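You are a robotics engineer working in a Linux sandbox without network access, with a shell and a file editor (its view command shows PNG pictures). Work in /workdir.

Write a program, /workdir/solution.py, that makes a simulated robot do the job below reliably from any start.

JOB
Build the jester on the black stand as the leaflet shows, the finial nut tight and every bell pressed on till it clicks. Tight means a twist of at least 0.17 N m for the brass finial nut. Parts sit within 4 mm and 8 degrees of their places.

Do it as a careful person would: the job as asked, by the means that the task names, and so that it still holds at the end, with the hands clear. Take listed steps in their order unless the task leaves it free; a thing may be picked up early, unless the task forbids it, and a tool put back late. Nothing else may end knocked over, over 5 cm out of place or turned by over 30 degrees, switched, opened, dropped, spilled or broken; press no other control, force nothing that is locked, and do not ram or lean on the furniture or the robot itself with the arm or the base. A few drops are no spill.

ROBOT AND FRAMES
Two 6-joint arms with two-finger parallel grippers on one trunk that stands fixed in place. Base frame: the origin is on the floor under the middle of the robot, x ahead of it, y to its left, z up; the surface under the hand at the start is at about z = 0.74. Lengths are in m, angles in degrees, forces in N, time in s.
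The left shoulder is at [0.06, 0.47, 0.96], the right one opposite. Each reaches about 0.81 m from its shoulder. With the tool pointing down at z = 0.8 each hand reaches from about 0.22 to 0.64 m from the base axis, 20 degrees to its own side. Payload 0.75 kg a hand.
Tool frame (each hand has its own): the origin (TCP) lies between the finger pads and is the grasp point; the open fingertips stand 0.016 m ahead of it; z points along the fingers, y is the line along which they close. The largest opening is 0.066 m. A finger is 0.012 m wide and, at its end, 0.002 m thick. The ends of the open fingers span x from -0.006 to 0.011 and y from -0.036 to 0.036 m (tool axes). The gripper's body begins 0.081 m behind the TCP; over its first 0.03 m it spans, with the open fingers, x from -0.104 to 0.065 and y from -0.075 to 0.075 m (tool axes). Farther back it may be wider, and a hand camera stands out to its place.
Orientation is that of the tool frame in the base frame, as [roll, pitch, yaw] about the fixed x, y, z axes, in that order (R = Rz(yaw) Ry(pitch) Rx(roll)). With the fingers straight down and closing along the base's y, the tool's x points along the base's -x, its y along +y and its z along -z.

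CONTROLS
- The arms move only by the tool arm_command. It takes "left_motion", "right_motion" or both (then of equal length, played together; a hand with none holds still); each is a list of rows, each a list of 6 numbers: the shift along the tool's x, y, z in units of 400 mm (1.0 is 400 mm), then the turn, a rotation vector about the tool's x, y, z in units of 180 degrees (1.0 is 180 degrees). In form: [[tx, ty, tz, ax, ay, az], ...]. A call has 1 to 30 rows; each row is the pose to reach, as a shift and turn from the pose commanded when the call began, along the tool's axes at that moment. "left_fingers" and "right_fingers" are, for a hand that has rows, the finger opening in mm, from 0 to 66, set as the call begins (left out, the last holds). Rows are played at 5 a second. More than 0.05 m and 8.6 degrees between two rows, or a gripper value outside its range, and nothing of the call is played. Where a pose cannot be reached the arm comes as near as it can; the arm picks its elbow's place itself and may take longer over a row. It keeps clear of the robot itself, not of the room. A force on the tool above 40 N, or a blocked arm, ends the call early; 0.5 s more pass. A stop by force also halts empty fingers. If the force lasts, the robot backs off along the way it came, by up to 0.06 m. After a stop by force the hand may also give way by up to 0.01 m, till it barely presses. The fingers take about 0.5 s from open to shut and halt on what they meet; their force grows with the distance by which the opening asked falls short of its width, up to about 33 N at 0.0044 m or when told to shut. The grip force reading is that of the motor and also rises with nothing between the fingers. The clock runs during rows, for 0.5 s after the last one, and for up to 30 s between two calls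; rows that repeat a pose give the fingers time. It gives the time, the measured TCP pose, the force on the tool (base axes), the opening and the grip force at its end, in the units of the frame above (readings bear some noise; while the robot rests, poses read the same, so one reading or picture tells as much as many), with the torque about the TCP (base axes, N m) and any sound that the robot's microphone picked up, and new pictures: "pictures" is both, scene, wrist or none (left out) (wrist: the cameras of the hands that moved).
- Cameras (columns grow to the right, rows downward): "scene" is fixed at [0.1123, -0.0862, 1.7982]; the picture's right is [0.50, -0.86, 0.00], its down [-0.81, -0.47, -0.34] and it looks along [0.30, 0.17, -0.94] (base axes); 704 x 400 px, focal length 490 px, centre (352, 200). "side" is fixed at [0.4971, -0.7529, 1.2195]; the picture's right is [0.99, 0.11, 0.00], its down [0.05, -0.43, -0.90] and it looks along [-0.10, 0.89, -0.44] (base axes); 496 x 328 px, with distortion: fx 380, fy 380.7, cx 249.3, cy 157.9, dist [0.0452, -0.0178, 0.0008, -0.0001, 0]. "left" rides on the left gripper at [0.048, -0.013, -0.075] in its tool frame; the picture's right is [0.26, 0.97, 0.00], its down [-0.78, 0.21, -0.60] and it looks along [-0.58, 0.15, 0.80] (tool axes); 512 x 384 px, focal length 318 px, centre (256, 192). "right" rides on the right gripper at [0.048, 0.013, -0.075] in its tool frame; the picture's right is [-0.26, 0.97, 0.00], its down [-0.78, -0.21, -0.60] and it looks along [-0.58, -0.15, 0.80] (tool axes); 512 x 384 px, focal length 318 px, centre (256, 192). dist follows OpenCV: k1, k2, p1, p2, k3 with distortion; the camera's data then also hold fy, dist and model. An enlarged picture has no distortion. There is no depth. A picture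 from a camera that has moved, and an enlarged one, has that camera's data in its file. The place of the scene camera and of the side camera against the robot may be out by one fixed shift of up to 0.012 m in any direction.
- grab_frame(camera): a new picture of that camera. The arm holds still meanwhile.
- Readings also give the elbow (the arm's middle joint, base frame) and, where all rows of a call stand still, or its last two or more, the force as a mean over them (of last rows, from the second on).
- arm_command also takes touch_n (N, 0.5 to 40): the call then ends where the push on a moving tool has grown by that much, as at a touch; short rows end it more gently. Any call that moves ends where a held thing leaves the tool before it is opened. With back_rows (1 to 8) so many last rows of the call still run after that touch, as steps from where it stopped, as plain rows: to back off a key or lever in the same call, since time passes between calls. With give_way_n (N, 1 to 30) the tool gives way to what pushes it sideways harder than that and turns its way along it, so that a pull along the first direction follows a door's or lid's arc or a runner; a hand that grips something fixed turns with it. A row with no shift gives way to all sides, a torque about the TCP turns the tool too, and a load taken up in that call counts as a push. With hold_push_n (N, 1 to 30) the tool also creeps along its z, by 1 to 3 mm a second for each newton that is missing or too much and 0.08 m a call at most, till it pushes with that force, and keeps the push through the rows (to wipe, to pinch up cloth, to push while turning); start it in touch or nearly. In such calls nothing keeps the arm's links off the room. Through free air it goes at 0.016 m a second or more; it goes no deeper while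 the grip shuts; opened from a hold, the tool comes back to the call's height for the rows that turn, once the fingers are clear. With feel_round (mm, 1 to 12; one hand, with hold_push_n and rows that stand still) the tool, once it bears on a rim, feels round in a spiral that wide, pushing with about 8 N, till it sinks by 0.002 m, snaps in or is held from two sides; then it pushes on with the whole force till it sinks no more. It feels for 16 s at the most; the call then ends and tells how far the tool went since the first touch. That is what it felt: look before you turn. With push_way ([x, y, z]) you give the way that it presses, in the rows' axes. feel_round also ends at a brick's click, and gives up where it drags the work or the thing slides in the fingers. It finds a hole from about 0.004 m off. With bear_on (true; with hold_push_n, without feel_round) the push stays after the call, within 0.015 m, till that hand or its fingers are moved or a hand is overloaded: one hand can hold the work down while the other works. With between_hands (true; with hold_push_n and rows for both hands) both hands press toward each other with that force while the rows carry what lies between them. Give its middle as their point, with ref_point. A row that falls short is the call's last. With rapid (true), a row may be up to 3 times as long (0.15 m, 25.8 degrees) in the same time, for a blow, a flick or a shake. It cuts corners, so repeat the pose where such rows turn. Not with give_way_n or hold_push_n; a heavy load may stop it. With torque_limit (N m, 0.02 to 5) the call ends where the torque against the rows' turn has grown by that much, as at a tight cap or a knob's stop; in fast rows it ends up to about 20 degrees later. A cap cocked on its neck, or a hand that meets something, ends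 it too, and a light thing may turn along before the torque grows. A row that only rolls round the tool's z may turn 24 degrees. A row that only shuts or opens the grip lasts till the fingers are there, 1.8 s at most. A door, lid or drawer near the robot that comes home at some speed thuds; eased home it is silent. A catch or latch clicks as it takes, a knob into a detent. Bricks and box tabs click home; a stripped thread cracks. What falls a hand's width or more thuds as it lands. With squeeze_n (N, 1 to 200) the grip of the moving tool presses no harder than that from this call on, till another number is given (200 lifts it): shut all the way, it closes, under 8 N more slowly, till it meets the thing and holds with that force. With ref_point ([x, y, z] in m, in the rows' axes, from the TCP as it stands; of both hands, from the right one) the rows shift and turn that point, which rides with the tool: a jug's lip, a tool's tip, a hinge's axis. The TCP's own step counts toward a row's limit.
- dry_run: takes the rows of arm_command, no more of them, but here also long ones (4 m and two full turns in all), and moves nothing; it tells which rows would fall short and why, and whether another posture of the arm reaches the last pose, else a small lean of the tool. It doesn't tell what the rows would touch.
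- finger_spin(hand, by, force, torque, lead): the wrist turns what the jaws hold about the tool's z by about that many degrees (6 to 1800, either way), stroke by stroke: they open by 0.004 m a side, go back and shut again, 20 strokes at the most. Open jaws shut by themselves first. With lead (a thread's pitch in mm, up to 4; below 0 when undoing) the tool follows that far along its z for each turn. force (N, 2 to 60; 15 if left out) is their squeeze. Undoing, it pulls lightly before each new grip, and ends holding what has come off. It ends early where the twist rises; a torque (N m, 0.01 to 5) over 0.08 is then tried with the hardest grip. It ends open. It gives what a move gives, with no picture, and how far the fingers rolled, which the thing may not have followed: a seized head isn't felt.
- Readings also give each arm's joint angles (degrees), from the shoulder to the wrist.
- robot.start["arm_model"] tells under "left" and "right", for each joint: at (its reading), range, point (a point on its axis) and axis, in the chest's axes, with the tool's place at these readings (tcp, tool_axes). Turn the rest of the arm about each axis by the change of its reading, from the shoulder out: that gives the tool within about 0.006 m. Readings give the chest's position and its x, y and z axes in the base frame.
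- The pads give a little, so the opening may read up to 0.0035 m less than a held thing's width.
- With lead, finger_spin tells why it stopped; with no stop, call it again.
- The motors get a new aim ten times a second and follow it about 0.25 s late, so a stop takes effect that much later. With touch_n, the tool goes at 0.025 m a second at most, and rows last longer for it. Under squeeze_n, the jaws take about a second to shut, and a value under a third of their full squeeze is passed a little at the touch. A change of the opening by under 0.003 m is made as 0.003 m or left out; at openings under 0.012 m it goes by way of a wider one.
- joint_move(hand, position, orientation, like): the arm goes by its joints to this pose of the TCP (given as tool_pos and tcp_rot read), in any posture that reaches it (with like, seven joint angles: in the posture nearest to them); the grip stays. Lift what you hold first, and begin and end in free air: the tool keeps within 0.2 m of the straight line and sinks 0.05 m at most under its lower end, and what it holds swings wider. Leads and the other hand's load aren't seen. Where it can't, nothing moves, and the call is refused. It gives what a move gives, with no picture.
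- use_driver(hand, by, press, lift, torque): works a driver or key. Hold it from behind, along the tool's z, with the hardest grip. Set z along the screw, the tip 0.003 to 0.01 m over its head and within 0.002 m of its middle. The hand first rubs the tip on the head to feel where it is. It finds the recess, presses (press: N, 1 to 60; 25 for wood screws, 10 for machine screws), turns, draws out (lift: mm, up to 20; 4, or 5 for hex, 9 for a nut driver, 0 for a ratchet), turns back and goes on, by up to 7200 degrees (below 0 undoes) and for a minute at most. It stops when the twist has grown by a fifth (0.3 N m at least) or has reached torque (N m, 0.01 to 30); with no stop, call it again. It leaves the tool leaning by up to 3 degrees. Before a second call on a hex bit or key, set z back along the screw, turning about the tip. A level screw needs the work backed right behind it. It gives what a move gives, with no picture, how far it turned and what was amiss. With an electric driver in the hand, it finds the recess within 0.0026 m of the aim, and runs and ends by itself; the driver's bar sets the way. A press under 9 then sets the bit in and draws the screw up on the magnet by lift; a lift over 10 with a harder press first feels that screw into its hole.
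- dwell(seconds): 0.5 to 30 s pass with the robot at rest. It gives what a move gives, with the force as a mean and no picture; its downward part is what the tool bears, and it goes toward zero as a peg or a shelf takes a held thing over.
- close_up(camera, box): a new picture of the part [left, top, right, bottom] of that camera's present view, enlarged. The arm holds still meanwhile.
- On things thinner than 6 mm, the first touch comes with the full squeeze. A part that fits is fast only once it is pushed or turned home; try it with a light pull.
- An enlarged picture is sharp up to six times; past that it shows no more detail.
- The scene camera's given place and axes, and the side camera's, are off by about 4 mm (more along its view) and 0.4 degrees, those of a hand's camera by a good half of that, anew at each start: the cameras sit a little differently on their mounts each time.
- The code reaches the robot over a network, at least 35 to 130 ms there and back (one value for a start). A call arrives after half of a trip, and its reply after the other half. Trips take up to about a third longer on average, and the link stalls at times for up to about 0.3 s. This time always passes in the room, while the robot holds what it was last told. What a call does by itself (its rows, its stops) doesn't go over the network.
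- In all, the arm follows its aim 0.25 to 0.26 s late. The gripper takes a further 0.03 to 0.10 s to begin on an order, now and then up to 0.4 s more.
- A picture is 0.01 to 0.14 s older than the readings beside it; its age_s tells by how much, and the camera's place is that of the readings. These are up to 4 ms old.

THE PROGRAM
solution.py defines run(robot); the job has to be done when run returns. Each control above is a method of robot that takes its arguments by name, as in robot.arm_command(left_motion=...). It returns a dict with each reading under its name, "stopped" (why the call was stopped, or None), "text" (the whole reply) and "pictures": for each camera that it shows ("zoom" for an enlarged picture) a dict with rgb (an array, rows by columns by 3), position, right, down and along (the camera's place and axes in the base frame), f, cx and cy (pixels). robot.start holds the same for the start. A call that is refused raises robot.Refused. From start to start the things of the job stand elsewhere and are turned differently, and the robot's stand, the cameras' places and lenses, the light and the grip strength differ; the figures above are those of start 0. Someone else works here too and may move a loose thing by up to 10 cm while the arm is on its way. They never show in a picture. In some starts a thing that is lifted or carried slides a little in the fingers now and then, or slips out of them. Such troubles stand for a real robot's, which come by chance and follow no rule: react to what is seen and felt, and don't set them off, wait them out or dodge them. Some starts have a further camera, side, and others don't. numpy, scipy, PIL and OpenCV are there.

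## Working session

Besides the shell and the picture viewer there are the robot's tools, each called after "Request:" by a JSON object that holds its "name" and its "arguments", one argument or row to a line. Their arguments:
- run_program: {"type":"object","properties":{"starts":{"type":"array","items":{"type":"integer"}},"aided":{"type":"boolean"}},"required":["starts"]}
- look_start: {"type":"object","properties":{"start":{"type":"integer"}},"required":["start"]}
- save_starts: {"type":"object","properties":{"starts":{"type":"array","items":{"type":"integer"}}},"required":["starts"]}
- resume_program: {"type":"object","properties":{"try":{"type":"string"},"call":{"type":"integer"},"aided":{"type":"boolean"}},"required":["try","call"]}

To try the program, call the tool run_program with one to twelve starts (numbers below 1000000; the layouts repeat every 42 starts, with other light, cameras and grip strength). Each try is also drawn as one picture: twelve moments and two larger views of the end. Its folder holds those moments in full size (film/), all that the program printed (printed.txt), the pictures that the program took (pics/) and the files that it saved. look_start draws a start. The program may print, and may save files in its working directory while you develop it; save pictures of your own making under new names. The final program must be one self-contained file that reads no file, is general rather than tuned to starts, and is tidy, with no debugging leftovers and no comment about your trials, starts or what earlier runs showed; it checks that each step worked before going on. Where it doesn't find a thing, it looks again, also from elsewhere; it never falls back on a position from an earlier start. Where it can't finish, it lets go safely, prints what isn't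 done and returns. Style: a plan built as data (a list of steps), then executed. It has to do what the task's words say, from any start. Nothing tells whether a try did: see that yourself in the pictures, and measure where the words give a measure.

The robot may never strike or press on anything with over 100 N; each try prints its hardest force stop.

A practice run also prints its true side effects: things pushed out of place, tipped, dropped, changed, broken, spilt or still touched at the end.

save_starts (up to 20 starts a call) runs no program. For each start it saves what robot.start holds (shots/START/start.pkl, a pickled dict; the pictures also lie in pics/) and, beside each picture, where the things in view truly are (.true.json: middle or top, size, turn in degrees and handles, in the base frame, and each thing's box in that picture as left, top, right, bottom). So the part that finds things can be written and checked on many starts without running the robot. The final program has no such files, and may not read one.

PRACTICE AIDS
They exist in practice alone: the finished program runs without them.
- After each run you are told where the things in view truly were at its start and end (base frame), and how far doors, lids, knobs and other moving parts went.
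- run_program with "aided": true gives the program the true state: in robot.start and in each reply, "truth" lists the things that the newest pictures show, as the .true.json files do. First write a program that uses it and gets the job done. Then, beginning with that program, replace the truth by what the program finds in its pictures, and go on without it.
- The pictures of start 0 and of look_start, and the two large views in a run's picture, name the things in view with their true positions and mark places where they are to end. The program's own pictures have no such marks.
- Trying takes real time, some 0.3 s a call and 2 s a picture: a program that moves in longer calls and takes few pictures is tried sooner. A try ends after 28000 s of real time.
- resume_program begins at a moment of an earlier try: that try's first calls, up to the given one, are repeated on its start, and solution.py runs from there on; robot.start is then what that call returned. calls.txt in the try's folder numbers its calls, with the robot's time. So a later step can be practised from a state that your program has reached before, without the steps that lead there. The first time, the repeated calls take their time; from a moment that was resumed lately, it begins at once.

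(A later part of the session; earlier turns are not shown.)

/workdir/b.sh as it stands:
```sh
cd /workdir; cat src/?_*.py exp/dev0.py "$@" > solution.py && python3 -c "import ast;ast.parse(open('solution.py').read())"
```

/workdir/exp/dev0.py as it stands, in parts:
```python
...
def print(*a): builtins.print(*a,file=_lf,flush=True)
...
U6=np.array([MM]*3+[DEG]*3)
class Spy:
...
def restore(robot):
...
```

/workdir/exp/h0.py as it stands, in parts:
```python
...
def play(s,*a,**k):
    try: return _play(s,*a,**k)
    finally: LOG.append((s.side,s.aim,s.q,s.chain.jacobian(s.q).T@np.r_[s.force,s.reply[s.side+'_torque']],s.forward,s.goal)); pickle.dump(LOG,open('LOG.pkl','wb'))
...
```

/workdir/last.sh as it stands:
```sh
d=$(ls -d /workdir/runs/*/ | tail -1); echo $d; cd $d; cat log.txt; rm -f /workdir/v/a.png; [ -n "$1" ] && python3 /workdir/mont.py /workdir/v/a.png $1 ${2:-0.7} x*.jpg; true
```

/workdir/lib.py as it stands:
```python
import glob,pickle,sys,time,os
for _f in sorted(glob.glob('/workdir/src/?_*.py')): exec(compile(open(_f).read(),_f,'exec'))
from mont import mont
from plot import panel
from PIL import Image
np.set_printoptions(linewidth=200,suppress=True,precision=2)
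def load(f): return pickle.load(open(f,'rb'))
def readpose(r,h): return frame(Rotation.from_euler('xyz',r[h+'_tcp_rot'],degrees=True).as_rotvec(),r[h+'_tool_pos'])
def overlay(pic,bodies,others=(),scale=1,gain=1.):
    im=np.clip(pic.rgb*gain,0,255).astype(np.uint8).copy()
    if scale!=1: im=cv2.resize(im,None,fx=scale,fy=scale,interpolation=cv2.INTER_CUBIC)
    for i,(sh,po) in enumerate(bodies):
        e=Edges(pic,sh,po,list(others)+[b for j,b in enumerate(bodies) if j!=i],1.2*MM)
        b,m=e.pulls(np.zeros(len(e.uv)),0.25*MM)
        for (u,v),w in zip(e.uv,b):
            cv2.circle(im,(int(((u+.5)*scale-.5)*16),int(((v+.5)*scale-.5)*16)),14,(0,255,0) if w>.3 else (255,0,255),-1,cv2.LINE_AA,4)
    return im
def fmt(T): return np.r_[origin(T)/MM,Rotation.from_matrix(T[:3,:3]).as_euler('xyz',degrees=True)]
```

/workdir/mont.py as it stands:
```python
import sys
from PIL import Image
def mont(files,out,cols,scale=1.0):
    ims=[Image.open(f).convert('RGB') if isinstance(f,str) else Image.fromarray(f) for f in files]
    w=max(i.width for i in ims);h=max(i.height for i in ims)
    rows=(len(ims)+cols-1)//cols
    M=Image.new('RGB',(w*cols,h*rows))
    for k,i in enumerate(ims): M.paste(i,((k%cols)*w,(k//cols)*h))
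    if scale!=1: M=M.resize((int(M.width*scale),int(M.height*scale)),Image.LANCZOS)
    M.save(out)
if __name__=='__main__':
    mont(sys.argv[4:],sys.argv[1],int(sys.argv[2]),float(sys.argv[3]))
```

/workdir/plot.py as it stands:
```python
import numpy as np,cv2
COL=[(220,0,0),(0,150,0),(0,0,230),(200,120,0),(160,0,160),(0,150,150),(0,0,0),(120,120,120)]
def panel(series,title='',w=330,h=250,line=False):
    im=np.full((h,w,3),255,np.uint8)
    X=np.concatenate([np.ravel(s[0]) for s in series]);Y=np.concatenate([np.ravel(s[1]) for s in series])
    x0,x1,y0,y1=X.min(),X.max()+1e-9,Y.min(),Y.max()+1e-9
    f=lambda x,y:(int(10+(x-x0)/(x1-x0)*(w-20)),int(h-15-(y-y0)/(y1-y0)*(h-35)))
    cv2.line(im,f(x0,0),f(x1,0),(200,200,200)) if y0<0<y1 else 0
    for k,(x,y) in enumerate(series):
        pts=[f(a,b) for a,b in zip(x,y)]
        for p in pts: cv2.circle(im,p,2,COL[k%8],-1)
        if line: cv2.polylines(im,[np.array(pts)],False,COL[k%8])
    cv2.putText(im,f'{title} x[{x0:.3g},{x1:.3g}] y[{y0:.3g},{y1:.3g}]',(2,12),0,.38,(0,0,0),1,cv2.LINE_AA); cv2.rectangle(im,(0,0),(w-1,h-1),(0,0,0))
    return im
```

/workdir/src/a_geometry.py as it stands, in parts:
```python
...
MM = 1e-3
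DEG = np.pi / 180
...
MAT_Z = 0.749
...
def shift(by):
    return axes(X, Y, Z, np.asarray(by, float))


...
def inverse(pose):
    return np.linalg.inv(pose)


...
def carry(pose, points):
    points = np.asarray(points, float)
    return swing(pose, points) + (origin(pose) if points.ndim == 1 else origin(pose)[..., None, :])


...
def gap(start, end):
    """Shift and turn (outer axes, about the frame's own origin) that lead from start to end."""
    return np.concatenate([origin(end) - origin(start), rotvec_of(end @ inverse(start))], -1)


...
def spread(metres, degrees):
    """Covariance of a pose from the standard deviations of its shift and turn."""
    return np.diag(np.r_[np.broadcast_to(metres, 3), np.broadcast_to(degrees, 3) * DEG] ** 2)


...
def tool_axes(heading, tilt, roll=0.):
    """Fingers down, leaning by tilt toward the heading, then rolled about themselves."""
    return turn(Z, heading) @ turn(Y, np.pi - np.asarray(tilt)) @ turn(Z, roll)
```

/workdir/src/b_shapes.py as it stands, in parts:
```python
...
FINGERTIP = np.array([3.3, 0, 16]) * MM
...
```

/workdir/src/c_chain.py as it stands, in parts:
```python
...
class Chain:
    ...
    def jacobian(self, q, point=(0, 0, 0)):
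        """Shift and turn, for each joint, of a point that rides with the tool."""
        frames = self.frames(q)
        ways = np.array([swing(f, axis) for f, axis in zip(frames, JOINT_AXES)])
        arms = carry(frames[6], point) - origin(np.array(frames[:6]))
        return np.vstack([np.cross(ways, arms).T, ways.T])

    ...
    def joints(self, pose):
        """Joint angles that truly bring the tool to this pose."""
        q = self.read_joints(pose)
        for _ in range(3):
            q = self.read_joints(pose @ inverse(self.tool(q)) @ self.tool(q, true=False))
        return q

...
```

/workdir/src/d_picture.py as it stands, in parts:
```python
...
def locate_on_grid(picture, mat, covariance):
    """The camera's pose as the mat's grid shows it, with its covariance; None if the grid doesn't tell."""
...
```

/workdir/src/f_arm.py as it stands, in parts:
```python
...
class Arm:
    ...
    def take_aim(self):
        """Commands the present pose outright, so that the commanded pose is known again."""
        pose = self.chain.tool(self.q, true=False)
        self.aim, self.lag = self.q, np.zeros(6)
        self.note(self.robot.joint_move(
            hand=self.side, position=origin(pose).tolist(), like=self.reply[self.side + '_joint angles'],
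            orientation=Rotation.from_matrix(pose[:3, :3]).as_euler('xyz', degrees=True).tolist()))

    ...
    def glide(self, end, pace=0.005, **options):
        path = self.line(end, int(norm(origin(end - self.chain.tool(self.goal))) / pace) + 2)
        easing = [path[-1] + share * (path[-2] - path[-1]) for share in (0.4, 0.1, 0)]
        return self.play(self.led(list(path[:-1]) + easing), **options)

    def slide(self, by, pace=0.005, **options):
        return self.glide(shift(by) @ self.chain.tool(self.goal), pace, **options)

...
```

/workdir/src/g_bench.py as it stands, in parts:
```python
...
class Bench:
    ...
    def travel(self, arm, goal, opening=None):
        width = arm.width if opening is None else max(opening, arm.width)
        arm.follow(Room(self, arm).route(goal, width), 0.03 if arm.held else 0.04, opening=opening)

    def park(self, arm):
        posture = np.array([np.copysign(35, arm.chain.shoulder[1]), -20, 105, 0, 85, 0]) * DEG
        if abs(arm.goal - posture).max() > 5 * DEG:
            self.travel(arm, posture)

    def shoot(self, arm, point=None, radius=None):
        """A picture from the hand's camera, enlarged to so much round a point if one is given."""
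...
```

View /workdir/start0/pics/000_scene.png

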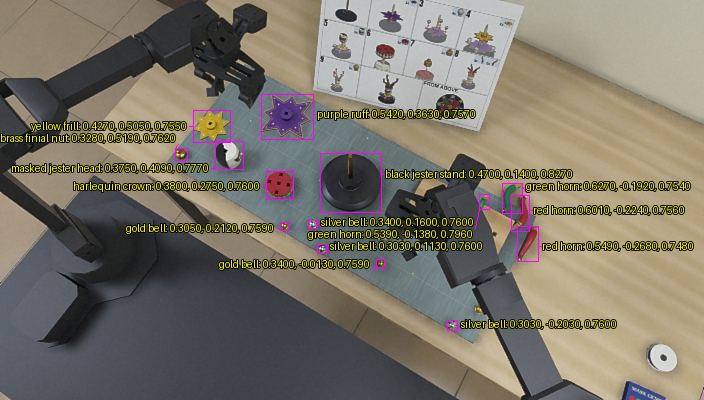

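View /workdir/start0/pics/000_side.png

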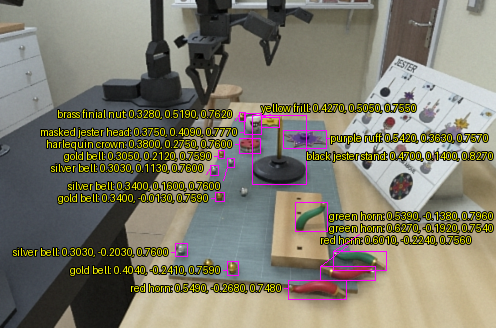

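```bash
cd /workdir && ls runs; cat runs/012_start3/log.txt | head -90; cat exp/e11.py; cat runs/013_start3/log.txt | head -50; python3 - <<'E'
import json
d=json.load(open('shots/3/pics/000_scene.true.json')) if __import__('os').path.exists('shots/3/pics/000_scene.true.json') else None
import glob
print(glob.glob('shots/3/**',recursive=True))
E
```

```text
002_start4
003_start0
004_start11
004_start3
005_start0
005_start3
006_start3
007_start3
008_start3
009_start3
010_start3
011_start3
012_start3
013_start3
left (np.float64(3.8626507981483202), np.int64(242)) 3.699009418487549
right (np.float64(1.6094762827584883), np.int64(144)) 5.563494443893433
pick silver bell 0.8022884792102216 [-0.54 -0.58  0.    0.    0.    0.  ] [ -0.35   0.35  23.1  180.    15.   -45.  ]
[9.   1.81 7.04]
97 down goal z 772.1 off [ 4.91 -1.27  2.24 -0.87 -1.54  1.01] F [-6.6 -7.8  2.7] w 31.0 aim-q [-0.28 -0.38  1.13  3.95 -1.56 -2.03]
98 shut goal z 772.1 off [ 5.2  -0.31  2.22 -0.52 -1.55  0.93] F [-5.6 -6.6  3.2] w 17.3 aim-q [-0.25 -0.41  1.13  3.66 -1.24 -1.9 ]
99 up goal z 802.1 off [ 4.97 -6.61 -4.27 -2.58 -1.51  0.51] F [-0.1 -1.6 -5.7] w 17.3 aim-q [-0.34 -3.07  1.18  3.48 -0.82 -1.36]
inhand 0.24 [ 1.41 -0.69  0.08 -1.18  0.29 -0.01] [0.52 0.45 0.48 1.22 1.36 0.05]
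grid 1
inhand 0.70 [ 2.56 -0.97  0.78  1.87  0.67  0.01] [0.21 0.2  0.28 0.55 0.52 0.03]
[10.97  7.69 10.24]
108 settled goal z 821.7 off [ 9.93  7.28 10.29  0.98 -2.4   0.33] F [4.  6.1 1.7] w 17.3 aim-q [-0.72 -2.9   5.17  2.3  -2.96  0.61]
109 [10.56  6.16 10.68] goal z 818.7 off [ 9.52  5.81  7.72  0.83 -2.41  0.06] F [3.3 3.2 0.4] w 17.3 aim-q [-0.76 -2.89  4.39  2.82 -2.62  0.31]
110 [11.18  6.25  9.83] goal z 815.7 off [10.16  5.79  9.87  1.1  -2.37 -0.11] F [-3.7 -5.3  0.3] w 17.3 aim-q [-0.66 -2.66  4.31  2.64 -2.59  0.25]
111 [11.17  6.25  9.82] goal z 813.7 off [10.15  5.79 11.85  1.1  -2.36 -0.21] F [-6.  -7.1  0.7] w 17.3 aim-q [-0.67 -2.53  4.46  2.66 -2.87  0.16]
112 [11.87  7.12 10.06] goal z 811.7 off [10.77  6.56 14.09  1.34 -2.54 -0.22] F [-3.4 -3.8  1.2] w 17.3 aim-q [-0.67 -2.4   4.56  2.67 -2.81  0.13]
113 [12.25  7.57  9.99] goal z 809.7 off [11.09  6.94 16.02  1.51 -2.67 -0.14] F [-2.  -1.6  2.2] w 17.3 aim-q [-0.66 -2.19  4.47  2.64 -2.72  0.22]
114 [12.21  7.75  8.28] goal z 807.7 off [11.08  7.16 16.3   1.43 -2.61 -0.13] F [-4.1 -4.8  1.6] w 17.3 aim-q [-0.68 -2.34  4.85  2.64 -3.04  0.24]
115 [13.23  8.26  8.44] goal z 804.7 off [12.03  7.51 19.46  1.81 -2.77 -0.24] F [2.6 3.3 3.5] w 17.3 aim-q [-0.6  -1.95  4.62  2.55 -2.8   0.19]
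116 [13.38  7.62  3.81] goal z 801.7 off [12.22  6.94 17.83  1.64 -2.66 -0.25] F [2.7 3.8 2.5] w 17.3 aim-q [-0.56 -2.13  4.7   2.55 -2.9   0.23]
117 [13.05  7.21  0.6 ] goal z 798.7 off [11.92  6.57 17.61  1.56 -2.6  -0.26] F [-2.2 -1.9  3. ] w 17.3 aim-q [-0.56 -2.03  4.49  2.56 -2.89  0.2 ]
118 [13.93  7.66 -1.18] goal z 795.8 off [12.74  6.95 18.83  1.73 -2.72 -0.29] F [-4.1 -5.2  3.3] w 17.3 aim-q [-0.52 -1.98  4.59  2.56 -2.83  0.21]
119 [14.16  7.98 -1.67] goal z 792.8 off [12.95  7.24 21.34  1.81 -2.78 -0.29] F [-7.2 -8.9  5. ] w 17.3 aim-q [-0.53 -1.79  4.67  2.56 -3.    0.21]
120 [13.92  7.59 -6.97] goal z 789.8 off [12.76  6.87 19.03  1.78 -2.65 -0.39] F [-1.3 -1.8  3.6] w 17.3 aim-q [-0.5  -1.88  4.44  2.5  -2.79  0.12]
inhand 0.84 [-0.14 -0.22  0.18  0.08  0.92  0.03] [0.32 0.21 0.26 0.54 0.78 0.03]
122 relax goal z 809.7 off [ 5.84  0.26 13.87 -0.45 -0.77 -0.36] F [-11.5 -14.    0.3] w 17.3 aim-q [-0.6  -2.55  4.6   2.2  -2.96  0.44]
123 open goal z 809.7 off [ 6.83  0.32 15.67 -0.4  -1.05 -0.33] F [ -7.2 -10.1   1.6] w 32.3 aim-q [-0.58 -2.45  4.69  2.37 -2.95  0.47]
0.34653037714760526 [ 0.62  1.1   0.42  3.32 -1.28 -0.03]
CHECKPOINT 128 bell
left (np.float64(6.780009193951454), np.int64(14)) 3.5040972232818604
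right (inf, None) 4.956937313079834
pick silver bell 0.6556928539852245 [-0.77 -0.43  0.    0.    0.   -0.  ] [ -7.12   0.    21.83 180.    52.5  180.  ]
[ 0.37 -0.67 -0.22]
138 down goal z 770.8 off [-1.28  0.6  -1.39 -0.19  0.68  0.33] F [-5.  10.2  4.6] w 31.0 aim-q [ 0.22 -0.42 -0.5   0.43 -0.22 -0.13]
139 shut goal z 770.8 off [-1.08  0.6  -1.49 -0.25  0.69  0.35] F [-3.  5.  5.] w 17.6 aim-q [ 0.19 -0.44 -0.49  0.41 -0.18 -0.06]
140 up goal z 800.8 off [-1.64  0.76 -3.77 -0.09  0.59  0.28] F [  4.3 -10.3  -6.5] w 17.6 aim-q [-0.13 -2.89  0.06  0.09  0.29  0.22]
inhand 0.79 [ 0.07  0.26  0.24 -0.23  0.18  0.  ] [0.35 0.1  0.1  0.37 0.46 0.  ]
grid 1
inhand 0.77 [ 0.05  0.11 -0.07 -0.03 -0.15  0.  ] [0.13 0.36 0.1  0.47 0.38 0.  ]
[-0.41  0.01 -0.78]
150 settled goal z 817.0 off [-0.41  0.04 -0.8  -0.08  0.06  0.13] F [-10.2   3.8   2.9] w 17.6 aim-q [ 0.22 -0.49 -0.45 -0.54 -0.19  0.26]
151 [ 1.27 -0.13  3.31] goal z 814.0 off [-0.21 -0.06  0.29 -0.17  0.09  0.13] F [-10.8   3.9   4.3] w 17.6 aim-q [ 0.2  -0.43 -0.53 -0.37 -0.21  0.22]
152 [ 2.34 -1.09  3.04] goal z 811.0 off [ 0.78 -0.97  3.   -0.36 -0.16  0.03] F [-5.6  2.2  4.1] w 17.6 aim-q [ 0.23 -0.31 -0.23 -0.36 -0.37  0.27]
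153 [ 2.09 -1.25  2.55] goal z 809.0 off [ 0.57 -1.06  4.48 -0.51  0.02  0.16] F [-10.7   4.2   5.6] w 17.6 aim-q [ 0.2  -0.14 -0.36 -0.17 -0.46  0.39]
154 [ 2.87 -1.92  1.97] goal z 807.0 off [ 1.37 -1.66  5.87 -0.7   0.09  0.26] F [-11.1   5.8   7.7] w 17.6 aim-q [ 0.18 -0.16 -0.13 -0.02 -0.6   0.55]
155 [ 2.92 -2.07  1.78] goal z 805.0 off [ 1.36 -1.76  7.66 -0.86 -0.1   0.18] F [-6.7  2.1  6.8] w 17.6 aim-q [ 0.17  0.07 -0.26  0.07 -0.63  0.35]
156 [ 3.12 -2.51  1.59] goal z 803.0 off [ 1.56 -2.16  9.46 -0.98 -0.12  0.16] F [-9.3  5.   9.3] w 17.6 aim-q [ 0.18  0.21 -0.2   0.11 -0.75  0.44]
157 [ 3.23 -3.19  1.01] goal z 800.0 off [ 1.65 -2.76 11.85 -1.2  -0.16  0.22] F [-10.8   5.2  12.1] w 17.6 aim-q [ 0.2   0.45 -0.29  0.3  -0.81  0.44]
158 [ 3.56 -3.67  0.53] goal z 797.0 off [ 1.94 -3.15 14.34 -1.44 -0.25  0.25] F [-10.9   6.4  13.8] w 17.6 aim-q [ 0.18  0.71 -0.38  0.49 -0.87  0.37]
159 [ 4.04 -4.44 -0.25] goal z 794.0 off [ 2.43 -3.85 16.53 -1.63 -0.18  0.35] F [-13.1   6.6  17.2] w 17.6 aim-q [ 0.19  0.83 -0.27  0.64 -1.01  0.57]
160 [ 2.56 -8.13 -3.51] goal z 791.0 off [ 1.   -7.49 16.24 -1.82 -0.11  0.15] F [-11.1   2.   13.6] w 17.6 aim-q [ 0.57  0.61  0.    0.88 -1.    0.62]
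161 [ 1.32 -9.13 -5.91] goal z 788.0 off [-0.21 -8.5  16.84 -1.81 -0.1  -0.05] F [-10.2   1.9  14.6] w 17.3 aim-q [ 0.72  0.72 -0.08  0.85 -1.05  0.62]
162 [ 1.7  -9.7  -6.19] goal z 785.0 off [ 0.18 -9.   19.53 -2.   -0.03  0.05] F [-13.4   3.4  17.5] w 17.3 aim-q [ 0.71  0.94 -0.07  0.99 -1.21  0.81]
inhand 0.30 [-0.61  0.27  0.45  1.35 -0.87  0.04] [0.28 0.75 0.1  0.8  0.82 0.03]
164 relax goal z 805.9 off [ 0.47 -1.05  1.13 -0.16  0.25  0.39] F [ 3.3 -1.2 -4.2] w 17.3 aim-q [-0.14 -2.53 -0.32 -0.31  0.26  0.12]
165 open goal z 805.9 off [ 0.57 -1.05  1.33 -0.16  0.25  0.49] F [ 3.  -1.3  0.5] w 32.3 aim-q [-0.14 -2.47 -0.4  -0.26  0.34  0.15]
0.2774541899322674 [-0.4  -1.67  1.12 -0.47  1.62 -0.01]
CHECKPOINT 171 bell
left (np.float64(1.5017930797652452), np.int64(204)) 0.7286689281463623
right (inf, None) 3.686615228652954
pick silver bell 0.840414077007025 [ 0.25  0.39  0.    0.    0.   -0.  ] [ -0.48  -0.13  23.1  180.    15.    15.  ]
[-0.5   0.26 -0.36]
182 down goal z 772.1 off [ 0.4   0.62  0.28  0.22 -0.32 -0.23] F [-5.  12.6  2.4] w 31.0 aim-q [ 0.27 -0.56 -0.43 -0.26 -0.58  0.23]
183 shut goal z 772.1 off [ 0.72  0.13 -0.31 -0.01 -0.13 -0.29] F [-6.  11.1  2.9] w 17.3 aim-q [ 0.16 -0.66 -0.36  0.11 -0.4  -0.08]
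184 up goal z 802.1 off [-3.16  0.97 -4.14  0.52  0.54 -0.25] F [ 3.6 -6.7 -4.6] w 17.3 aim-q [-0.04 -3.09 -0.39 -0.28 -0.12  0.04]
inhand 0.78 [ 0.49  0.09  0.46 -0.2   0.24  0.  ] [0.19 0.21 0.29 0.47 0.5  0.01]
grid 1
inhand 0.81 [-0.09  0.15  0.25 -0.08 -0.28  0.  ] [0.2  0.19 0.25 0.51 0.49 0.01]
[ 0.2  -0.21  0.82]
191 settled goal z 818.9 off [ 0.22 -0.19  0.82 -0.03  0.04  0.39] F [ 1.7 -1.6  3.3] w 17.3 aim-q [ 0.31 -0.22  0.07 -0.53 -0.32  0.76]
192 [ 3.04 -0.79  4.63] goal z 815.9 off [ 0.51 -0.72  1.64 -0.19 -0.08  0.39] F [ 1.2 -1.8  4.6] w 17.3 aim-q [ 0.33 -0.1   0.12 -0.55 -0.29  1.04]
193 [ 3.56 -0.83  3.14] goal z 812.9 off [ 1.01 -0.73  3.14 -0.27 -0.15  0.39] F [0.6 0.2 5.2] w 17.3 aim-q [ 0.28  0.06  0.17 -0.51 -0.41  0.97]
194 [ 3.83 -0.92  2.84] goal z 810.9 off [ 1.21 -0.82  4.85 -0.28 -0.3  -0.18] F [-1.3  0.3  6.9] w 17.3 aim-q [ 0.25  0.27  0.19 -0.42 -0.54  0.29]
195 [ 4.33 -0.72  2.34] goal z 808.9 off [ 1.71 -0.62  6.34 -0.27 -0.3  -0.18] F [-0.5  1.3 10.7] w 17.3 aim-q [ 0.19  0.41  0.29 -0.41 -0.79  0.23]
196 [ 4.57 -1.15  1.65] goal z 806.9 off [ 1.9  -1.04  7.66 -0.3  -0.43 -0.16] F [-2.8  3.2 12.1] w 17.3 aim-q [ 0.25  0.55  0.33 -0.58 -0.85  0.43]
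197 [ 5.66 -1.88  0.68] goal z 804.8 off [ 2.89 -1.64  8.69 -0.61 -0.68 -0.05] F [-1.9  1.3 12.1] w 17.3 aim-q [ 0.21  0.67  0.29 -0.48 -0.52  0.4 ]
198 [ 6.94 -3.41 -0.59] goal z 801.8 off [ 4.08 -3.06 10.43 -0.93 -0.92  0.05] F [-1.1  1.2 12.9] w 17.3 aim-q [ 0.22  0.76  0.44 -0.42 -0.37  0.47]
199 [ 8.02 -4.99 -2.75] goal z 798.8 off [ 5.07 -4.46 11.27 -1.37 -1.16  0.02] F [ 2.2 -2.  12.3] w 17.0 aim-q [ 0.19  0.8   0.46 -0.08  0.04  0.17]
200 [ 8.25 -5.12 -2.95] goal z 795.8 off [ 5.27 -4.56 14.07 -1.45 -1.22  0.02] F [-0.5 -1.  14.9] w 17.0 aim-q [ 0.18  1.15  0.48 -0.07 -0.23  0.16]
201 [ 9.23 -6.44 -3.51] goal z 792.8 off [ 6.16 -5.77 16.51 -1.77 -1.47  0.13] F [-0.2  0.3 17.5] w 17.3 aim-q [ 0.2   1.39  0.54 -0.01 -0.13  0.24]
202 [10.64 -7.8  -4.37] goal z 789.8 off [ 7.45 -6.97 18.66 -2.16 -1.78  0.23] F [-0.4 -2.3 17.4] w 17.3 aim-q [0.18 1.59 0.58 0.11 0.13 0.23]
203 [11.36 -8.88 -5.55] goal z 786.8 off [ 8.15 -7.97 20.47 -2.37 -1.83  0.3 ] F [ 0.5 -2.1 18. ] w 17.3 aim-q [0.17 1.71 0.74 0.29 0.02 0.17]
inhand 0.31 [ 0.25 -1.09  1.24 -1.61 -0.45 -0.02] [0.48 0.45 0.39 1.21 1.3  0.07]
205 relax goal z 808.4 off [ 0.58 -1.13  1.25 -0.19 -0.18 -0.25] F [ 4.4 -5.1 -3.7] w 17.3 aim-q [ 0.32 -2.28 -0.2  -0.33 -0.21  0.2 ]
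206 open goal z 808.4 off [ 0.38 -0.73  1.24 -0.11 -0.12 -0.25] F [-3.3  2.9 -0.6] w 32.3 aim-q [ 0.3  -2.26 -0.22 -0.36 -0.31  0.21]
0.28397798891529197 [ 0.12  0.01  0.01 -2.89  1.33 -0.01]
CHECKPOINT 211 bell
def run(robot):
    robot=Spy(robot); A=[Arm(robot,h) for h in ('left','right')]
    for a,s in zip(A,(1,-1)):
        a.take_aim(); a.follow([np.array([35*s,-20,105,0,85,0])*DEG]); print(a.reply['text'] if s>0 else '')
    for a,s in zip(A,(1,-1)):
        for q in ([35,-20,105,0,85,0],[-40,-20,105,0,85,0],[-40,20,70,0,85,0],[-40,20,70,0,40,0],[-40,20,70,40,40,0],[-40,20,70,40,40,90],[-40,20,70,0,40,0],[-40,35,40,0,60,0],[-40,40,25,0,60,0],[-40,20,70,0,85,0],[35,-20,105,0,85,0]):
            q=np.array(q)*DEG*[s,1,1,s,1,s]; a.follow([q-2*DEG,q]); print(a.side,q/DEG,(a.aim-a.q)/DEG,gap(a.chain.tool(a.goal),a.pose)/U6,[l for l in a.reply['text'].split('\n') if not re.match('(left|right)_|chest|t:',l)])
t: 5.5
left_tool_pos: [0.295, 0.6335, 1.094]
left_tcp_rot: [-179.9, 10.3, -145.2]
left_force: [6.3, 3.3, 5.2]
left_mean force: [5.84, 3.5, 4.88]
left_torque: [-0.15, 0.11, 0.0]
left_gripper_width: 0.0659
left_gripper_force: 0.1
left_joint angles: [-34.9, -20.3, 0.0, 104.9, 0.1, 85.1, -0.1]
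left_elbow: [0.02, 0.442, 1.2619]
right_tool_pos: [0.3187, -0.1557, 1.0258]
right_tcp_rot: [-179.4, -0.4, -179.9]
right_force: [1.1, -0.3, -0.5]
right_mean force: [0.04, 0.61, -0.48]
right_torque: [0.04, -0.06, 0.03]
right_gripper_width: 0.0659
right_gripper_force: 0.0
right_joint angles: [50.6, 9.9, 0.0, 83.9, -0.1, 87.0, 50.5]
right_elbow: [0.13, -0.3851, 1.2451]
left joints allow a turn about the tool's z of: [170.0, -170.0]
chest position: [0.0002, 0.0, 0.96]
chest axes: [[1.0, 0.0, 0.0], [0.0, 1.0, 0.0], [0.0, 0.0, 1.0]]

left [ 35. -20. 105.   0.  85.   0.] [ 0.15  0.15 -0.18  0.22  0.28  0.09] [-0.62 -0.46  0.94  0.17 -0.25 -0.1 ] ["left joints allow a turn about the tool's z of: [170.0, -170.0]"]
left [-40. -20. 105.   0.  85.   0.] [ 0.17  0.   -0.19 -0.08  0.15  0.13] [-0.08  1.32  0.04  0.23 -0.19 -0.05] ["left joints allow a turn about the tool's z of: [170.0, -170.0]"]
left [-40.  20.  70.   0.  85.   0.] [ 0.15 -0.12 -0.14  0.22  0.22 -0.01] [-0.14  0.17 -0.09 -0.    0.   -0.2 ] ["left joints allow a turn about the tool's z of: [170.0, -170.0]"]
left [-40.  20.  70.   0.  40.   0.] [ 0.14 -0.36 -0.17  0.08  0.08  0.02] [ 0.3   0.42 -3.17  0.46  0.14 -0.09] ["left joints allow a turn about the tool's z of: [170.0, -170.0]"]
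left [-40.  20.  70.  40.  40.   0.] [ 0.28 -0.22 -0.13 -0.27  0.21  0.5 ] [-0.15 -0.59 -0.41  0.17 -0.17  0.  ] ["left joints allow a turn about the tool's z of: [170.0, -170.0]"]
left [-40.  20.  70.  40.  40.  90.] [ 0.1  -0.18 -0.09  0.4   0.09 -0.06] [ 0.05  0.61 -0.91  0.15  0.18 -0.01] ["left joints allow a turn about the tool's z of: [80.0, -260.0]"]
left [-40.  20.  70.   0.  40.   0.] [ 0.2  -0.34 -0.17 -0.   -0.04  0.12] [-0.3   0.22 -3.27  0.52  0.22 -0.09] ["left joints allow a turn about the tool's z of: [170.0, -170.0]"]
left [-40.  35.  40.   0.  60.   0.] [ 0.1  -0.29 -0.6  -0.02  0.05  0.2 ] [ 0.33  1.42 -5.81  0.68  0.47  0.11] ["left joints allow a turn about the tool's z of: [170.0, -170.0]"]
left [-40.  40.  25.   0.  60.   0.] [ 0.09 -0.9   0.19  0.16 -0.63 -0.12] [ 1.3   0.22 -9.06  1.06  0.8  -0.09] ["left joints allow a turn about the tool's z of: [170.0, -170.0]"]
left [-40.  20.  70.   0.  85.   0.] [ 0.13 -0.25 -0.18  0.21  0.19  0.07] [-0.14  0.37 -1.39  0.13  0.15 -0.1 ] ["left joints allow a turn about the tool's z of: [170.0, -170.0]"]
left [ 35. -20. 105.   0.  85.   0.] [-0.09  0.25 -0.12  0.26  0.23 -0.15] [-1.42  0.24  1.74  0.23 -0.33 -0.1 ] ["left joints allow a turn about the tool's z of: [170.0, -170.0]"]
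right [-35. -20. 105.  -0.  85.  -0.] [-0.17  0.1  -0.02  0.32  0.28  0.07] [ 0.54  1.09  1.57 -0.31 -0.27  0.18] ["right joints allow a turn about the tool's z of: [170.0, -170.0]"]
right [ 40. -20. 105.  -0.  85.  -0.] [ 0.35  0.09  0.03 -0.02  0.34  0.31] [ 0.28 -0.05  1.87  0.47 -0.26 -0.06] ["right joints allow a turn about the tool's z of: [170.0, -170.0]"]
right [40. 20. 70. -0. 85. -0.] [ 0.14 -0.33 -0.32  0.21  0.01  0.08] [-1.15 -0.77 -2.87 -0.39  0.46 -0.1 ] ["right joints allow a turn about the tool's z of: [170.0, -170.0]"]
right [40. 20. 70. -0. 40. -0.] [ 0.09 -0.18 -0.27  0.48  0.21 -0.26] [-0.36 -0.17 -1.79 -0.08  0.19 -0.22] ["right joints allow a turn about the tool's z of: [170.0, -170.0]"]
right [ 40.  20.  70. -40.  40.  -0.] [ 0.21 -0.33  0.04 -0.1   0.08  0.32] [ 0.37  0.07 -1.64  0.03  0.28 -0.05] ["right joints allow a turn about the tool's z of: [170.0, -170.0]"]
right [ 40.  20.  70. -40.  40. -90.] [ 0.12 -0.36 -0.32  0.09 -0.03 -0.18] [-0.43 -0.03 -4.74  0.01  0.61 -0.28] ["right joints allow a turn about the tool's z of: [260.0, -80.0]"]
right [40. 20. 70. -0. 40. -0.] [ 0.22 -0.38 -0.18  0.09 -0.28 -0.  ] [-0.36 -0.87 -4.49 -0.31  0.78 -0.2 ] ["right joints allow a turn about the tool's z of: [170.0, -170.0]"]
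right [40. 35. 40. -0. 60. -0.] [ 0.33 -0.44 -0.19 -0.17  0.09  0.51] [ 0.78 -0.47 -4.34 -0.21  0.47  0.14] ["right joints allow a turn about the tool's z of: [170.0, -170.0]"]
right [40. 40. 25. -0. 60. -0.] [ 0.19 -0.25 -0.86  0.29  0.07  0.18] [ 0.55 -0.37 -7.41 -0.69  0.73 -0.08] ["right joints allow a turn about the tool's z of: [170.0, -170.0]"]
right [40. 20. 70. -0. 85. -0.] [ 0.14 -0.13 -0.22  0.11  0.31  0.09] [-0.45  0.23 -0.57  0.08  0.06 -0.09] ["right joints allow a turn about the tool's z of: [170.0, -170.0]"]
right [-35. -20. 105.  -0.  85.  -0.] [0.13 0.09 0.03 0.17 0.25 0.37] [ 0.04  0.29  1.77 -0.23 -0.33  0.2 ] ["right joints allow a turn about the tool's z of: [170.0, -170.0]"]
['shots/3/', 'shots/3/start.pkl', 'shots/3/pics', 'shots/3/pics/000_scene.png', 'shots/3/pics/000_left.json', 'shots/3/pics/000_left.png', 'shots/3/pics/000_side.true.json', 'shots/3/pics/000_scene.json', 'shots/3/pics/000_scene.true.json', 'shots/3/pics/000_right.true.json', 'shots/3/pics/000_right.png', 'shots/3/pics/000_left.true.json', 'shots/3/pics/000_side.json', 'shots/3/pics/000_right.json', 'shots/3/pics/000_side.png']
```

```bash
cd /workdir && ls runs/012_start3 | head -30; sed -n 1,40p runs/012_start3/calls.txt | cut -c1-220; echo; sed -n 1,60p runs/010_start3/calls.txt | cut -c1-160
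```

```text
LOG.pkl
calls.txt
ck_0128.pkl
ck_0171.pkl
ck_0211.pkl
film
film.png
log.txt
pics
printed.txt
solution.py
x000_pick.jpg
x001_inhand.jpg
x002_hover.jpg
x003_inhand.jpg
x004_inhand.jpg
x005_seated.jpg
x006_pick.jpg
x007_inhand.jpg
x008_hover.jpg
x009_inhand.jpg
x010_inhand.jpg
x011_seated.jpg
x012_pick.jpg
x013_inhand.jpg
x014_hover.jpg
x015_inhand.jpg
x016_inhand.jpg
x017_seated.jpg
1 0.9 s joint_move
2 5.8 s arm_command
3 6.6 s joint_move
4 11.2 s arm_command
5 14.6 s arm_command
6 14.6 s grab_frame
7 18.0 s arm_command
8 18.1 s grab_frame
9 23.8 s arm_command
10 23.8 s grab_frame
11 26.2 s arm_command
12 26.3 s grab_frame
13 32.3 s arm_command
14 32.4 s grab_frame
15 38.4 s arm_command
16 38.4 s grab_frame
17 44.8 s arm_command
18 49.0 s arm_command
19 49.1 s grab_frame
20 52.6 s arm_command
21 52.7 s grab_frame
22 58.3 s arm_command
23 58.4 s grab_frame
24 60.8 s arm_command
25 60.8 s grab_frame
26 66.7 s arm_command
27 66.7 s grab_frame
28 73.3 s arm_command
29 74.5 s arm_command
30 74.7 s grab_frame
31 81.3 s arm_command
32 86.1 s arm_command
33 86.2 s grab_frame
34 86.3 s close_up
35 91.3 s arm_command
36 98.0 s arm_command
37 99.0 s arm_command
38 99.0 s grab_frame
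39 99.1 s close_up
40 103.7 s arm_command

1 0.9 s joint_move
2 5.8 s arm_command
3 6.6 s joint_move
4 11.2 s arm_command
5 14.6 s arm_command
6 14.6 s grab_frame
7 18.0 s arm_command
8 18.1 s grab_frame
9 23.8 s arm_command
10 23.8 s grab_frame
11 26.2 s arm_command
12 26.3 s grab_frame
13 32.3 s arm_command
14 32.4 s grab_frame
15 38.4 s arm_command
16 38.4 s grab_frame
17 44.8 s arm_command
18 49.0 s arm_command
19 49.1 s grab_frame
20 52.6 s arm_command
21 52.7 s grab_frame
22 58.3 s arm_command
23 58.4 s grab_frame
24 60.8 s arm_command
25 60.8 s grab_frame
26 66.7 s arm_command
27 66.7 s grab_frame
28 73.3 s arm_command
29 74.5 s arm_command
30 74.7 s grab_frame
31 81.3 s arm_command
32 86.1 s arm_command
33 86.2 s grab_frame
34 86.3 s close_up
35 91.3 s arm_command
36 98.0 s arm_command
37 99.0 s arm_command
38 99.0 s grab_frame
39 99.1 s close_up
40 103.7 s arm_command
41 103.8 s grab_frame
42 103.9 s close_up
43 110.6 s arm_command
44 111.4 s arm_command
45 116.6 s arm_command
46 116.7 s grab_frame
47 116.9 s close_up
48 120.1 s arm_command
49 120.2 s grab_frame
50 120.3 s close_up
51 121.1 s arm_command
```

```bash
cd /workdir && python3 - <<'E'
from lib import *
s=load('shots/3/start.pkl')
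for h in ('left','right'):
    m=s['arm_model'][h]
    print(h,m['at'],m['range'])
print(s['text'])
import json
d=json.load(open('shots/3/pics/000_scene.true.json'))
print(json.dumps(d)[:3000])
E
cat runs/012_start3/printed.txt | head -20; sed -n 86,112p runs/012_start3/calls.txt
```

```text
left [50.9, 11.75, 0.0, 76.88, -0.06, 92.21, 50.84] [[-175.0, 175.0], [-104.0, 70.0], [0.0, 0.0], [2.0, 178.0], [-175.0, 175.0], [-105.0, 126.0], [-175.0, 175.0]]
right [50.58, 9.89, 0.0, 83.87, -0.06, 87.01, 50.46] [[-175.0, 175.0], [-104.0, 70.0], [0.0, 0.0], [2.0, 178.0], [-175.0, 175.0], [-105.0, 126.0], [-175.0, 175.0]]
t: 0.0
left_tool_pos: [0.323, 0.147, 1.0488]
left_tcp_rot: [179.3, -0.4, 180.0]
left_force: [-0.5, 0.4, 0.2]
left_torque: [-0.03, -0.01, 0.0]
left_gripper_width: 0.0659
left_gripper_force: 0.0
left_joint angles: [50.9, 11.8, 0.0, 76.9, -0.1, 92.2, 50.8]
left_elbow: [0.1348, 0.377, 1.242]
right_tool_pos: [0.3187, -0.1558, 1.0258]
right_tcp_rot: [-179.4, -0.4, -179.9]
right_force: [0.1, 0.3, 0.4]
right_torque: [0.03, 0.02, -0.03]
right_gripper_width: 0.0659
right_gripper_force: 0.1
right_joint angles: [50.6, 9.9, 0.0, 83.9, -0.1, 87.0, 50.5]
right_elbow: [0.13, -0.3851, 1.2451]
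chest position: [0.0002, 0.0, 0.96]
chest axes: [[1.0, 0.0, 0.0], [0.0, 1.0, 0.0], [0.0, 0.0, 1.0]]
{"time_s": 0.0, "things": [{"name": "black jester stand", "centre": [0.419, 0.081, 0.827], "size": [0.14, 0.14, 0.156], "yaw": -22.0, "tilt": 0, "foot_top_z": [0.749, 0.905], "box": [316, 191, 384, 258]}, {"name": "purple ruff", "centre": [0.537, 0.295, 0.757], "size": [0.114, 0.114, 0.016], "yaw": -126.0, "tilt": 0, "foot_top_z": [0.749, 0.765], "box": [427, 235, 495, 304]}, {"name": "yellow frill", "centre": [0.35, 0.488, 0.755], "size": [0.088, 0.088, 0.013], "yaw": -148.0, "tilt": 0, "foot_top_z": [0.749, 0.762], "box": [513, 153, 555, 192]}, {"name": "masked jester head", "centre": [0.328, 0.31, 0.777], "size": [0.056, 0.056, 0.056], "yaw": -19.0, "tilt": 0, "foot_top_z": [0.749, 0.805], "box": [440, 152, 468, 181]}, {"name": "harlequin crown", "centre": [0.322, 0.225, 0.76], "size": [0.06, 0.06, 0.022], "yaw": 176.0, "tilt": 0, "foot_top_z": [0.749, 0.771], "box": [397, 157, 427, 187]}, {"name": "red horn", "centre": [0.513, -0.301, 0.752], "size": [0.053, 0.017, 0.083], "yaw": -119.0, "tilt": 66, "foot_top_z": [0.711, 0.793], "box": [146, 282, 186, 302]}, {"name": "green horn", "centre": [0.59, -0.295, 0.752], "size": [0.053, 0.017, 0.083], "yaw": -52.0, "tilt": 78, "foot_top_z": [0.72, 0.783], "box": [149, 323, 192, 340]}, {"name": "red horn", "centre": [0.586, -0.026, 0.756], "size": [0.053, 0.017, 0.083], "yaw": -145.0, "tilt": 90, "foot_top_z": [0.746, 0.767], "box": [295, 290, 316, 335]}, {"name": "green horn", "centre": [0.589, -0.097, 0.756], "size": [0.053, 0.017, 0.083], "yaw": 23.0, "tilt": 89, "foot_top_z": [0.745, 0.768], "box": [247, 308, 294, 323]}, {"name": "brass finial nut", "centre": [0.426, 0.295, 0.762], "size": [0.025, 0.025, 0.027], "yaw": 96.0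, "tilt": 0, "foot_top_z": [0.749, 0.776], "box": [446, 209, 459, 222]}, {"name": "silver bell", "centre": [0.378, -0.035, 0.76], "size": [0.019, 0.019, 0.022], "yaw": -79.0, "tilt": 0, "foot_top_z": [0.749, 0.771], "box": [287, 207, 297, 216]}, {"name": "gold bell", "centre": [0.438, -0.259, 0.759], "size": [0.017, 0.017, 0.02], "yaw": 37.0, "tilt": 0, "foot_top_z": [0.749, 0.769], "box": [180, 248, 189, 257]}, {"name": "silver bell", "centre": [0.424, -0.034, 0.76], "size": [0.019, 0.019, 0.022], "yaw": -8.0, "tilt": 0, "foot_top_z": [0.749, 0.771], "box": [289, 228, 299, 238]}, {"name": "gold bell", "centre": [0.34, -0.336, 0.748], "size": [0.017, 0.017, 0.02], "yaw": 0.0, "tilt": 90, "foot_top_z": [0.738, 0.759], "box": [142, 208, 153, 216]}, {"name": "silver bell", "centre": [0.324, -0.088, 0.76], "size": [0.019, 0.019, 0.022], "yaw": 106.0, "tilt": 0, "foot_top_z": [0.749, 0.771], "box": [260, 185, 269, 194]}, {"name": "gold bell", "centre": [0.297, 0.039, 0.759], "size": [0.017, 0.017, 0.02], "yaw": -172.0, "tilt": 0, "foot_top_z": [0.749, 0.769], "box": [319, 167, 327, 176]}]}
86 195.5 s arm_command
87 206.1 s arm_command
88 212.1 s arm_command
89 212.2 s grab_frame
90 212.3 s close_up
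91 214.3 s arm_command
92 216.7 s arm_command
93 219.3 s arm_command
94 221.8 s arm_command
95 224.4 s arm_command
96 227.0 s arm_command
97 229.1 s arm_command
98 230.7 s arm_command
99 233.3 s arm_command
100 233.4 s close_up
101 237.3 s arm_command
102 237.3 s grab_frame
103 237.5 s close_up
104 240.1 s arm_command
105 242.7 s arm_command
106 245.2 s arm_command
107 247.8 s arm_command
108 250.4 s arm_command
109 251.9 s arm_command
110 253.5 s arm_command
111 255.1 s arm_command
112 256.7 s arm_command
```

```bash
cd /workdir && cat > exp/e12.py <<'E'
RESUME='011_start3/ck_0086'
def run(robot):
    robot=Spy(robot); B=restore(robot); L,R=B.arms; D=[]
    KP=np.array([170,200,230,78,37,10.])
    R.take_aim(); B.park(L)
    for a,p,az,t in ((R,[.35,-.2,MAT_Z],20,10),(R,[.37,-.14,MAT_Z],100,35)):
        T=shift(p)@tool_axes(az*DEG,t*DEG)@shift(-FINGERTIP)
        B.travel(a,a.chain.joints(shift(.04*Z)@T),0); a.take_aim(); a.glide(shift(.012*Z)@T)
        def rec(tag):
            a.play([a.aim]*12); r=a.reply; pic=B.shoot(a); seen=locate_on_grid(pic,B.mat,spread(2*MM,.5))
            tau=a.chain.jacobian(a.q).T@np.r_[r[a.side+'_mean force'],r[a.side+'_torque']]
            D.append((a.aim,a.q,tau)); print(tag,r[a.side+'_mean force'],(a.aim-a.q)/DEG,'tip',(carry(a.pose,FINGERTIP)-p)/MM,'' if not seen else np.r_[carry(seen[0]@inverse(a.chain.lens),FINGERTIP)-p,gap(pic.pose,seen[0])[3:]]/U6)
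        rec('air'); a.glide(shift(.001*Z)@T); q0=a.aim; rec('touch'); J=a.chain.jacobian(a.q,FINGERTIP)[:3]
        for F in ([0,0,-6],[0,0,-12],[0,0,-20],[0,0,-28],[6,0,-20],[-6,0,-20],[0,6,-20],[0,-6,-20],[0,0,-10],[0,0,0]):
            a.play([q0+J.T@F/KP]); rec(F)
        a.slide(.05*Z)
    pickle.dump(D,open('D.pkl','wb')); A,Q,T=map(np.array,zip(*D))
    for k in range(6):
        c=np.polyfit((Q-A)[:,k],T[:,k],1); print(k,c,np.std(np.polyval(c,(Q-A)[:,k])-T[:,k]))
E
sh b.sh exp/h0.py exp/e12.py
```

```text
(no output)
```

Request:
{"name": "resume_program", "arguments": {
  "try": "011_start3",
  "call": 86,
  "aided": true
}}

```text
start 3: the program crashed; ended at 288 s after 59 calls; force stops 1, the hardest at 49 N; side effects: jester board is still touched; picture: runs/014_start3/film.png
truly, at the start (base frame, m): black jester stand middle [0.419, 0.081, 0.827], turned -22.0 degrees; purple ruff middle [0.537, 0.295, 0.757], turned -126.0 degrees; yellow frill middle [0.35, 0.488, 0.755], turned -148.0 degrees; masked jester head middle [0.328, 0.31, 0.777], turned -19.0 degrees; harlequin crown middle [0.322, 0.225, 0.76], turned 176.0 degrees; red horn middle [0.513, -0.301, 0.752], turned -119.0 degrees; green horn middle [0.59, -0.295, 0.752], turned -52.0 degrees; red horn middle [0.586, -0.026, 0.756], turned -145.0 degrees; green horn middle [0.589, -0.097, 0.756], turned 23.0 degrees; brass finial nut middle [0.426, 0.295, 0.762], turned 96.0 degrees; silver bell middle [0.378, -0.035, 0.76], turned -79.0 degrees; gold bell middle [0.438, -0.259, 0.759], turned 37.0 degrees; silver bell middle [0.424, -0.034, 0.76], turned -8.0 degrees; gold bell middle [0.34, -0.336, 0.748], turned 0.0 degrees; silver bell middle [0.324, -0.088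, 0.76], turned 106.0 degrees; gold bell middle [0.297, 0.039, 0.759], turned -172.0 degrees
truly, at the end (base frame, m): black jester stand middle [0.419, 0.081, 0.827], turned -22.0 degrees; purple ruff middle [0.418, 0.081, 0.795], turned -112.0 degrees; yellow frill middle [0.35, 0.488, 0.755], turned -148.0 degrees; masked jester head middle [0.328, 0.31, 0.777], turned -19.0 degrees; harlequin crown middle [0.322, 0.225, 0.76], turned 176.0 degrees; red horn middle [0.513, -0.301, 0.752], turned -119.0 degrees; green horn middle [0.59, -0.295, 0.752], turned -52.0 degrees; red horn middle [0.586, -0.026, 0.756], turned -145.0 degrees; green horn middle [0.589, -0.097, 0.756], turned 23.0 degrees; brass finial nut middle [0.426, 0.295, 0.762], turned 96.0 degrees; silver bell middle [0.378, -0.035, 0.76], turned -79.0 degrees; gold bell middle [0.438, -0.259, 0.759], turned 37.0 degrees; silver bell middle [0.424, -0.034, 0.76], turned -8.0 degrees; gold bell middle [0.34, -0.336, 0.748], turned 0.0 degrees; silver bell middle [0.324, -0.088, 0.76], turned 106.0 degrees; gold bell middle [0.297, 0.039, 0.759], turned -172.0 degrees
Traceback (most recent call last):
  File "solution.py", line 1250, in run
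    a.play([q0+J.T@F/KP]); rec(F)
    ~~~~~~^^^^^^^^^^^^^^^
  File "solution.py", line 1233, in play
    try: return _play(s,*a,**k)
                ~~~~~^^^^^^^^^^
  File "solution.py", line 865, in play
    raise Setback('the %s arm was stopped: %s' % (self.side, self.reply['stopped']))
<run_path>.Setback: the right arm was stopped: stopped in row 1 (right hand): the force on the tool passed its limit at 49 N (the readings are from after the stop); the commanded pose is now the measured one
```

```bash
cd /workdir && sh last.sh
```

```text
/workdir/runs/014_start3/
air [0.87, 1.44, 3.43] [-0.14 -0.13  0.15  0.12 -0.45 -0.15] tip [ 1.15 -0.14 12.99] [ 1.38 -0.5  12.98  0.04  0.04 -0.03]
touch [1.2, 1.76, 3.31] [-0.04 -0.19  0.13 -0.33 -0.2   0.4 ] tip [1.32 0.41 1.52] [ 1.68 -0.04  1.46  0.08  0.08  0.  ]
[0, 0, -6] [-0.69, -0.23, 10.22] [-0.04  0.51  0.3  -0.02  0.21  0.13] tip [ 1.08 -0.49  0.85] [ 1.3  -0.65  0.91  0.11  0.06  0.02]
[0, 0, -12] [0.8, 0.89, 15.45] [-0.03  1.23  0.64  0.03  0.43  0.32] tip [ 1.14 -0.69  0.93] [ 1.27 -0.66  0.88  0.1   0.11  0.04]
[0, 0, -20] [4.97, 6.07, 27.13] [-0.02  2.22  1.05  0.14  0.8   0.16] tip [ 1.29 -0.92  1.06] [ 1.23 -0.67  0.85  0.08  0.08  0.01]
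[0, 0, -28] [5.52, 5.8, 32.33] [0.02 3.23 1.47 0.06 1.12 0.28] tip [ 1.22 -1.13  1.3 ] [ 1.23 -0.68  0.83  0.09  0.07  0.06]
[6, 0, -20] [-4.33, 2.61, 26.88] [-0.66  1.96  0.59 -0.08 -0.35 -0.47] tip [ 1.33 -0.55  1.17] [ 1.27 -0.72  0.86  0.07  0.04  0.05]
[-6, 0, -20] [12.62, 8.75, 28.62] [ 0.52  2.52  1.5   0.66  1.91 -0.22] tip [ 1.12 -1.06  1.27] [ 1.22 -0.73  0.84  0.09  0.11  0.08]
[0, 6, -20] [-1.55, -6.79, 27.68] [ 0.6   1.97  0.61  0.24 -0.92  0.68] tip [ 0.9  -0.95  1.11] [ 0.82 -0.93  0.85  0.11  0.04  0.02]
[0, -6, -20] [3.87, 9.96, 29.87] [-0.59  2.56  1.49 -0.34  1.46  0.18] tip [-0.82 -3.66  1.07] [-0.48 -3.42  0.76  0.07  0.09  0.05]
[0, 0, -10] [-3.39, -2.83, 24.33] [-0.05  1.04  0.5   0.32 -0.48 -0.11] tip [-0.36 -3.43  0.79] [-0.47 -3.43  0.81  0.07  0.06  0.  ]
[0, 0, 0] [-2.07, -2.18, 5.84] [-0.07 -0.14 -0.1   0.22 -0.34 -0.13] tip [ 0.55 -1.63  1.04] [ 0.97 -1.77  0.9   0.05  0.05  0.01]
air [-5.16, -4.51, 3.61] [ 0.04 -0.14 -0.73  0.54  0.04 -0.43] tip [ 0.13  0.04 11.76] [ 0.87  0.15 12.09 -0.07 -0.19 -0.04]
touch [-6.19, -4.71, 6.62] [-0.07  0.08 -0.71  0.18 -0.16 -0.45] tip [1.6  0.14 3.16] [ 2.48  0.73  3.04 -0.38 -0.48 -0.46]
[0, 0, -6] [-6.15, -5.45, 16.46] [-0.08  0.84 -0.33 -0.36 -0.5   0.03] tip [2.22 0.6  3.19] 
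[0, 0, -12] [-6.34, -6.28, 24.96] [-0.11  1.6   0.05 -0.63 -0.86 -0.13] tip [2.52 0.66 3.01] 
[0, 0, -20] [-6.24, -6.22, 35.76] [-0.16  2.72  0.46 -0.99 -1.32 -0.32] tip [2.58 0.59 3.1 ] [ 2.94  1.19  2.82 -0.78 -0.42 -0.32]
   >> 145 stopped in row 1 (right hand): the force on the tool passed its limit at 49 N (the readings are from after the stop); the commanded pose is now the measured one
```

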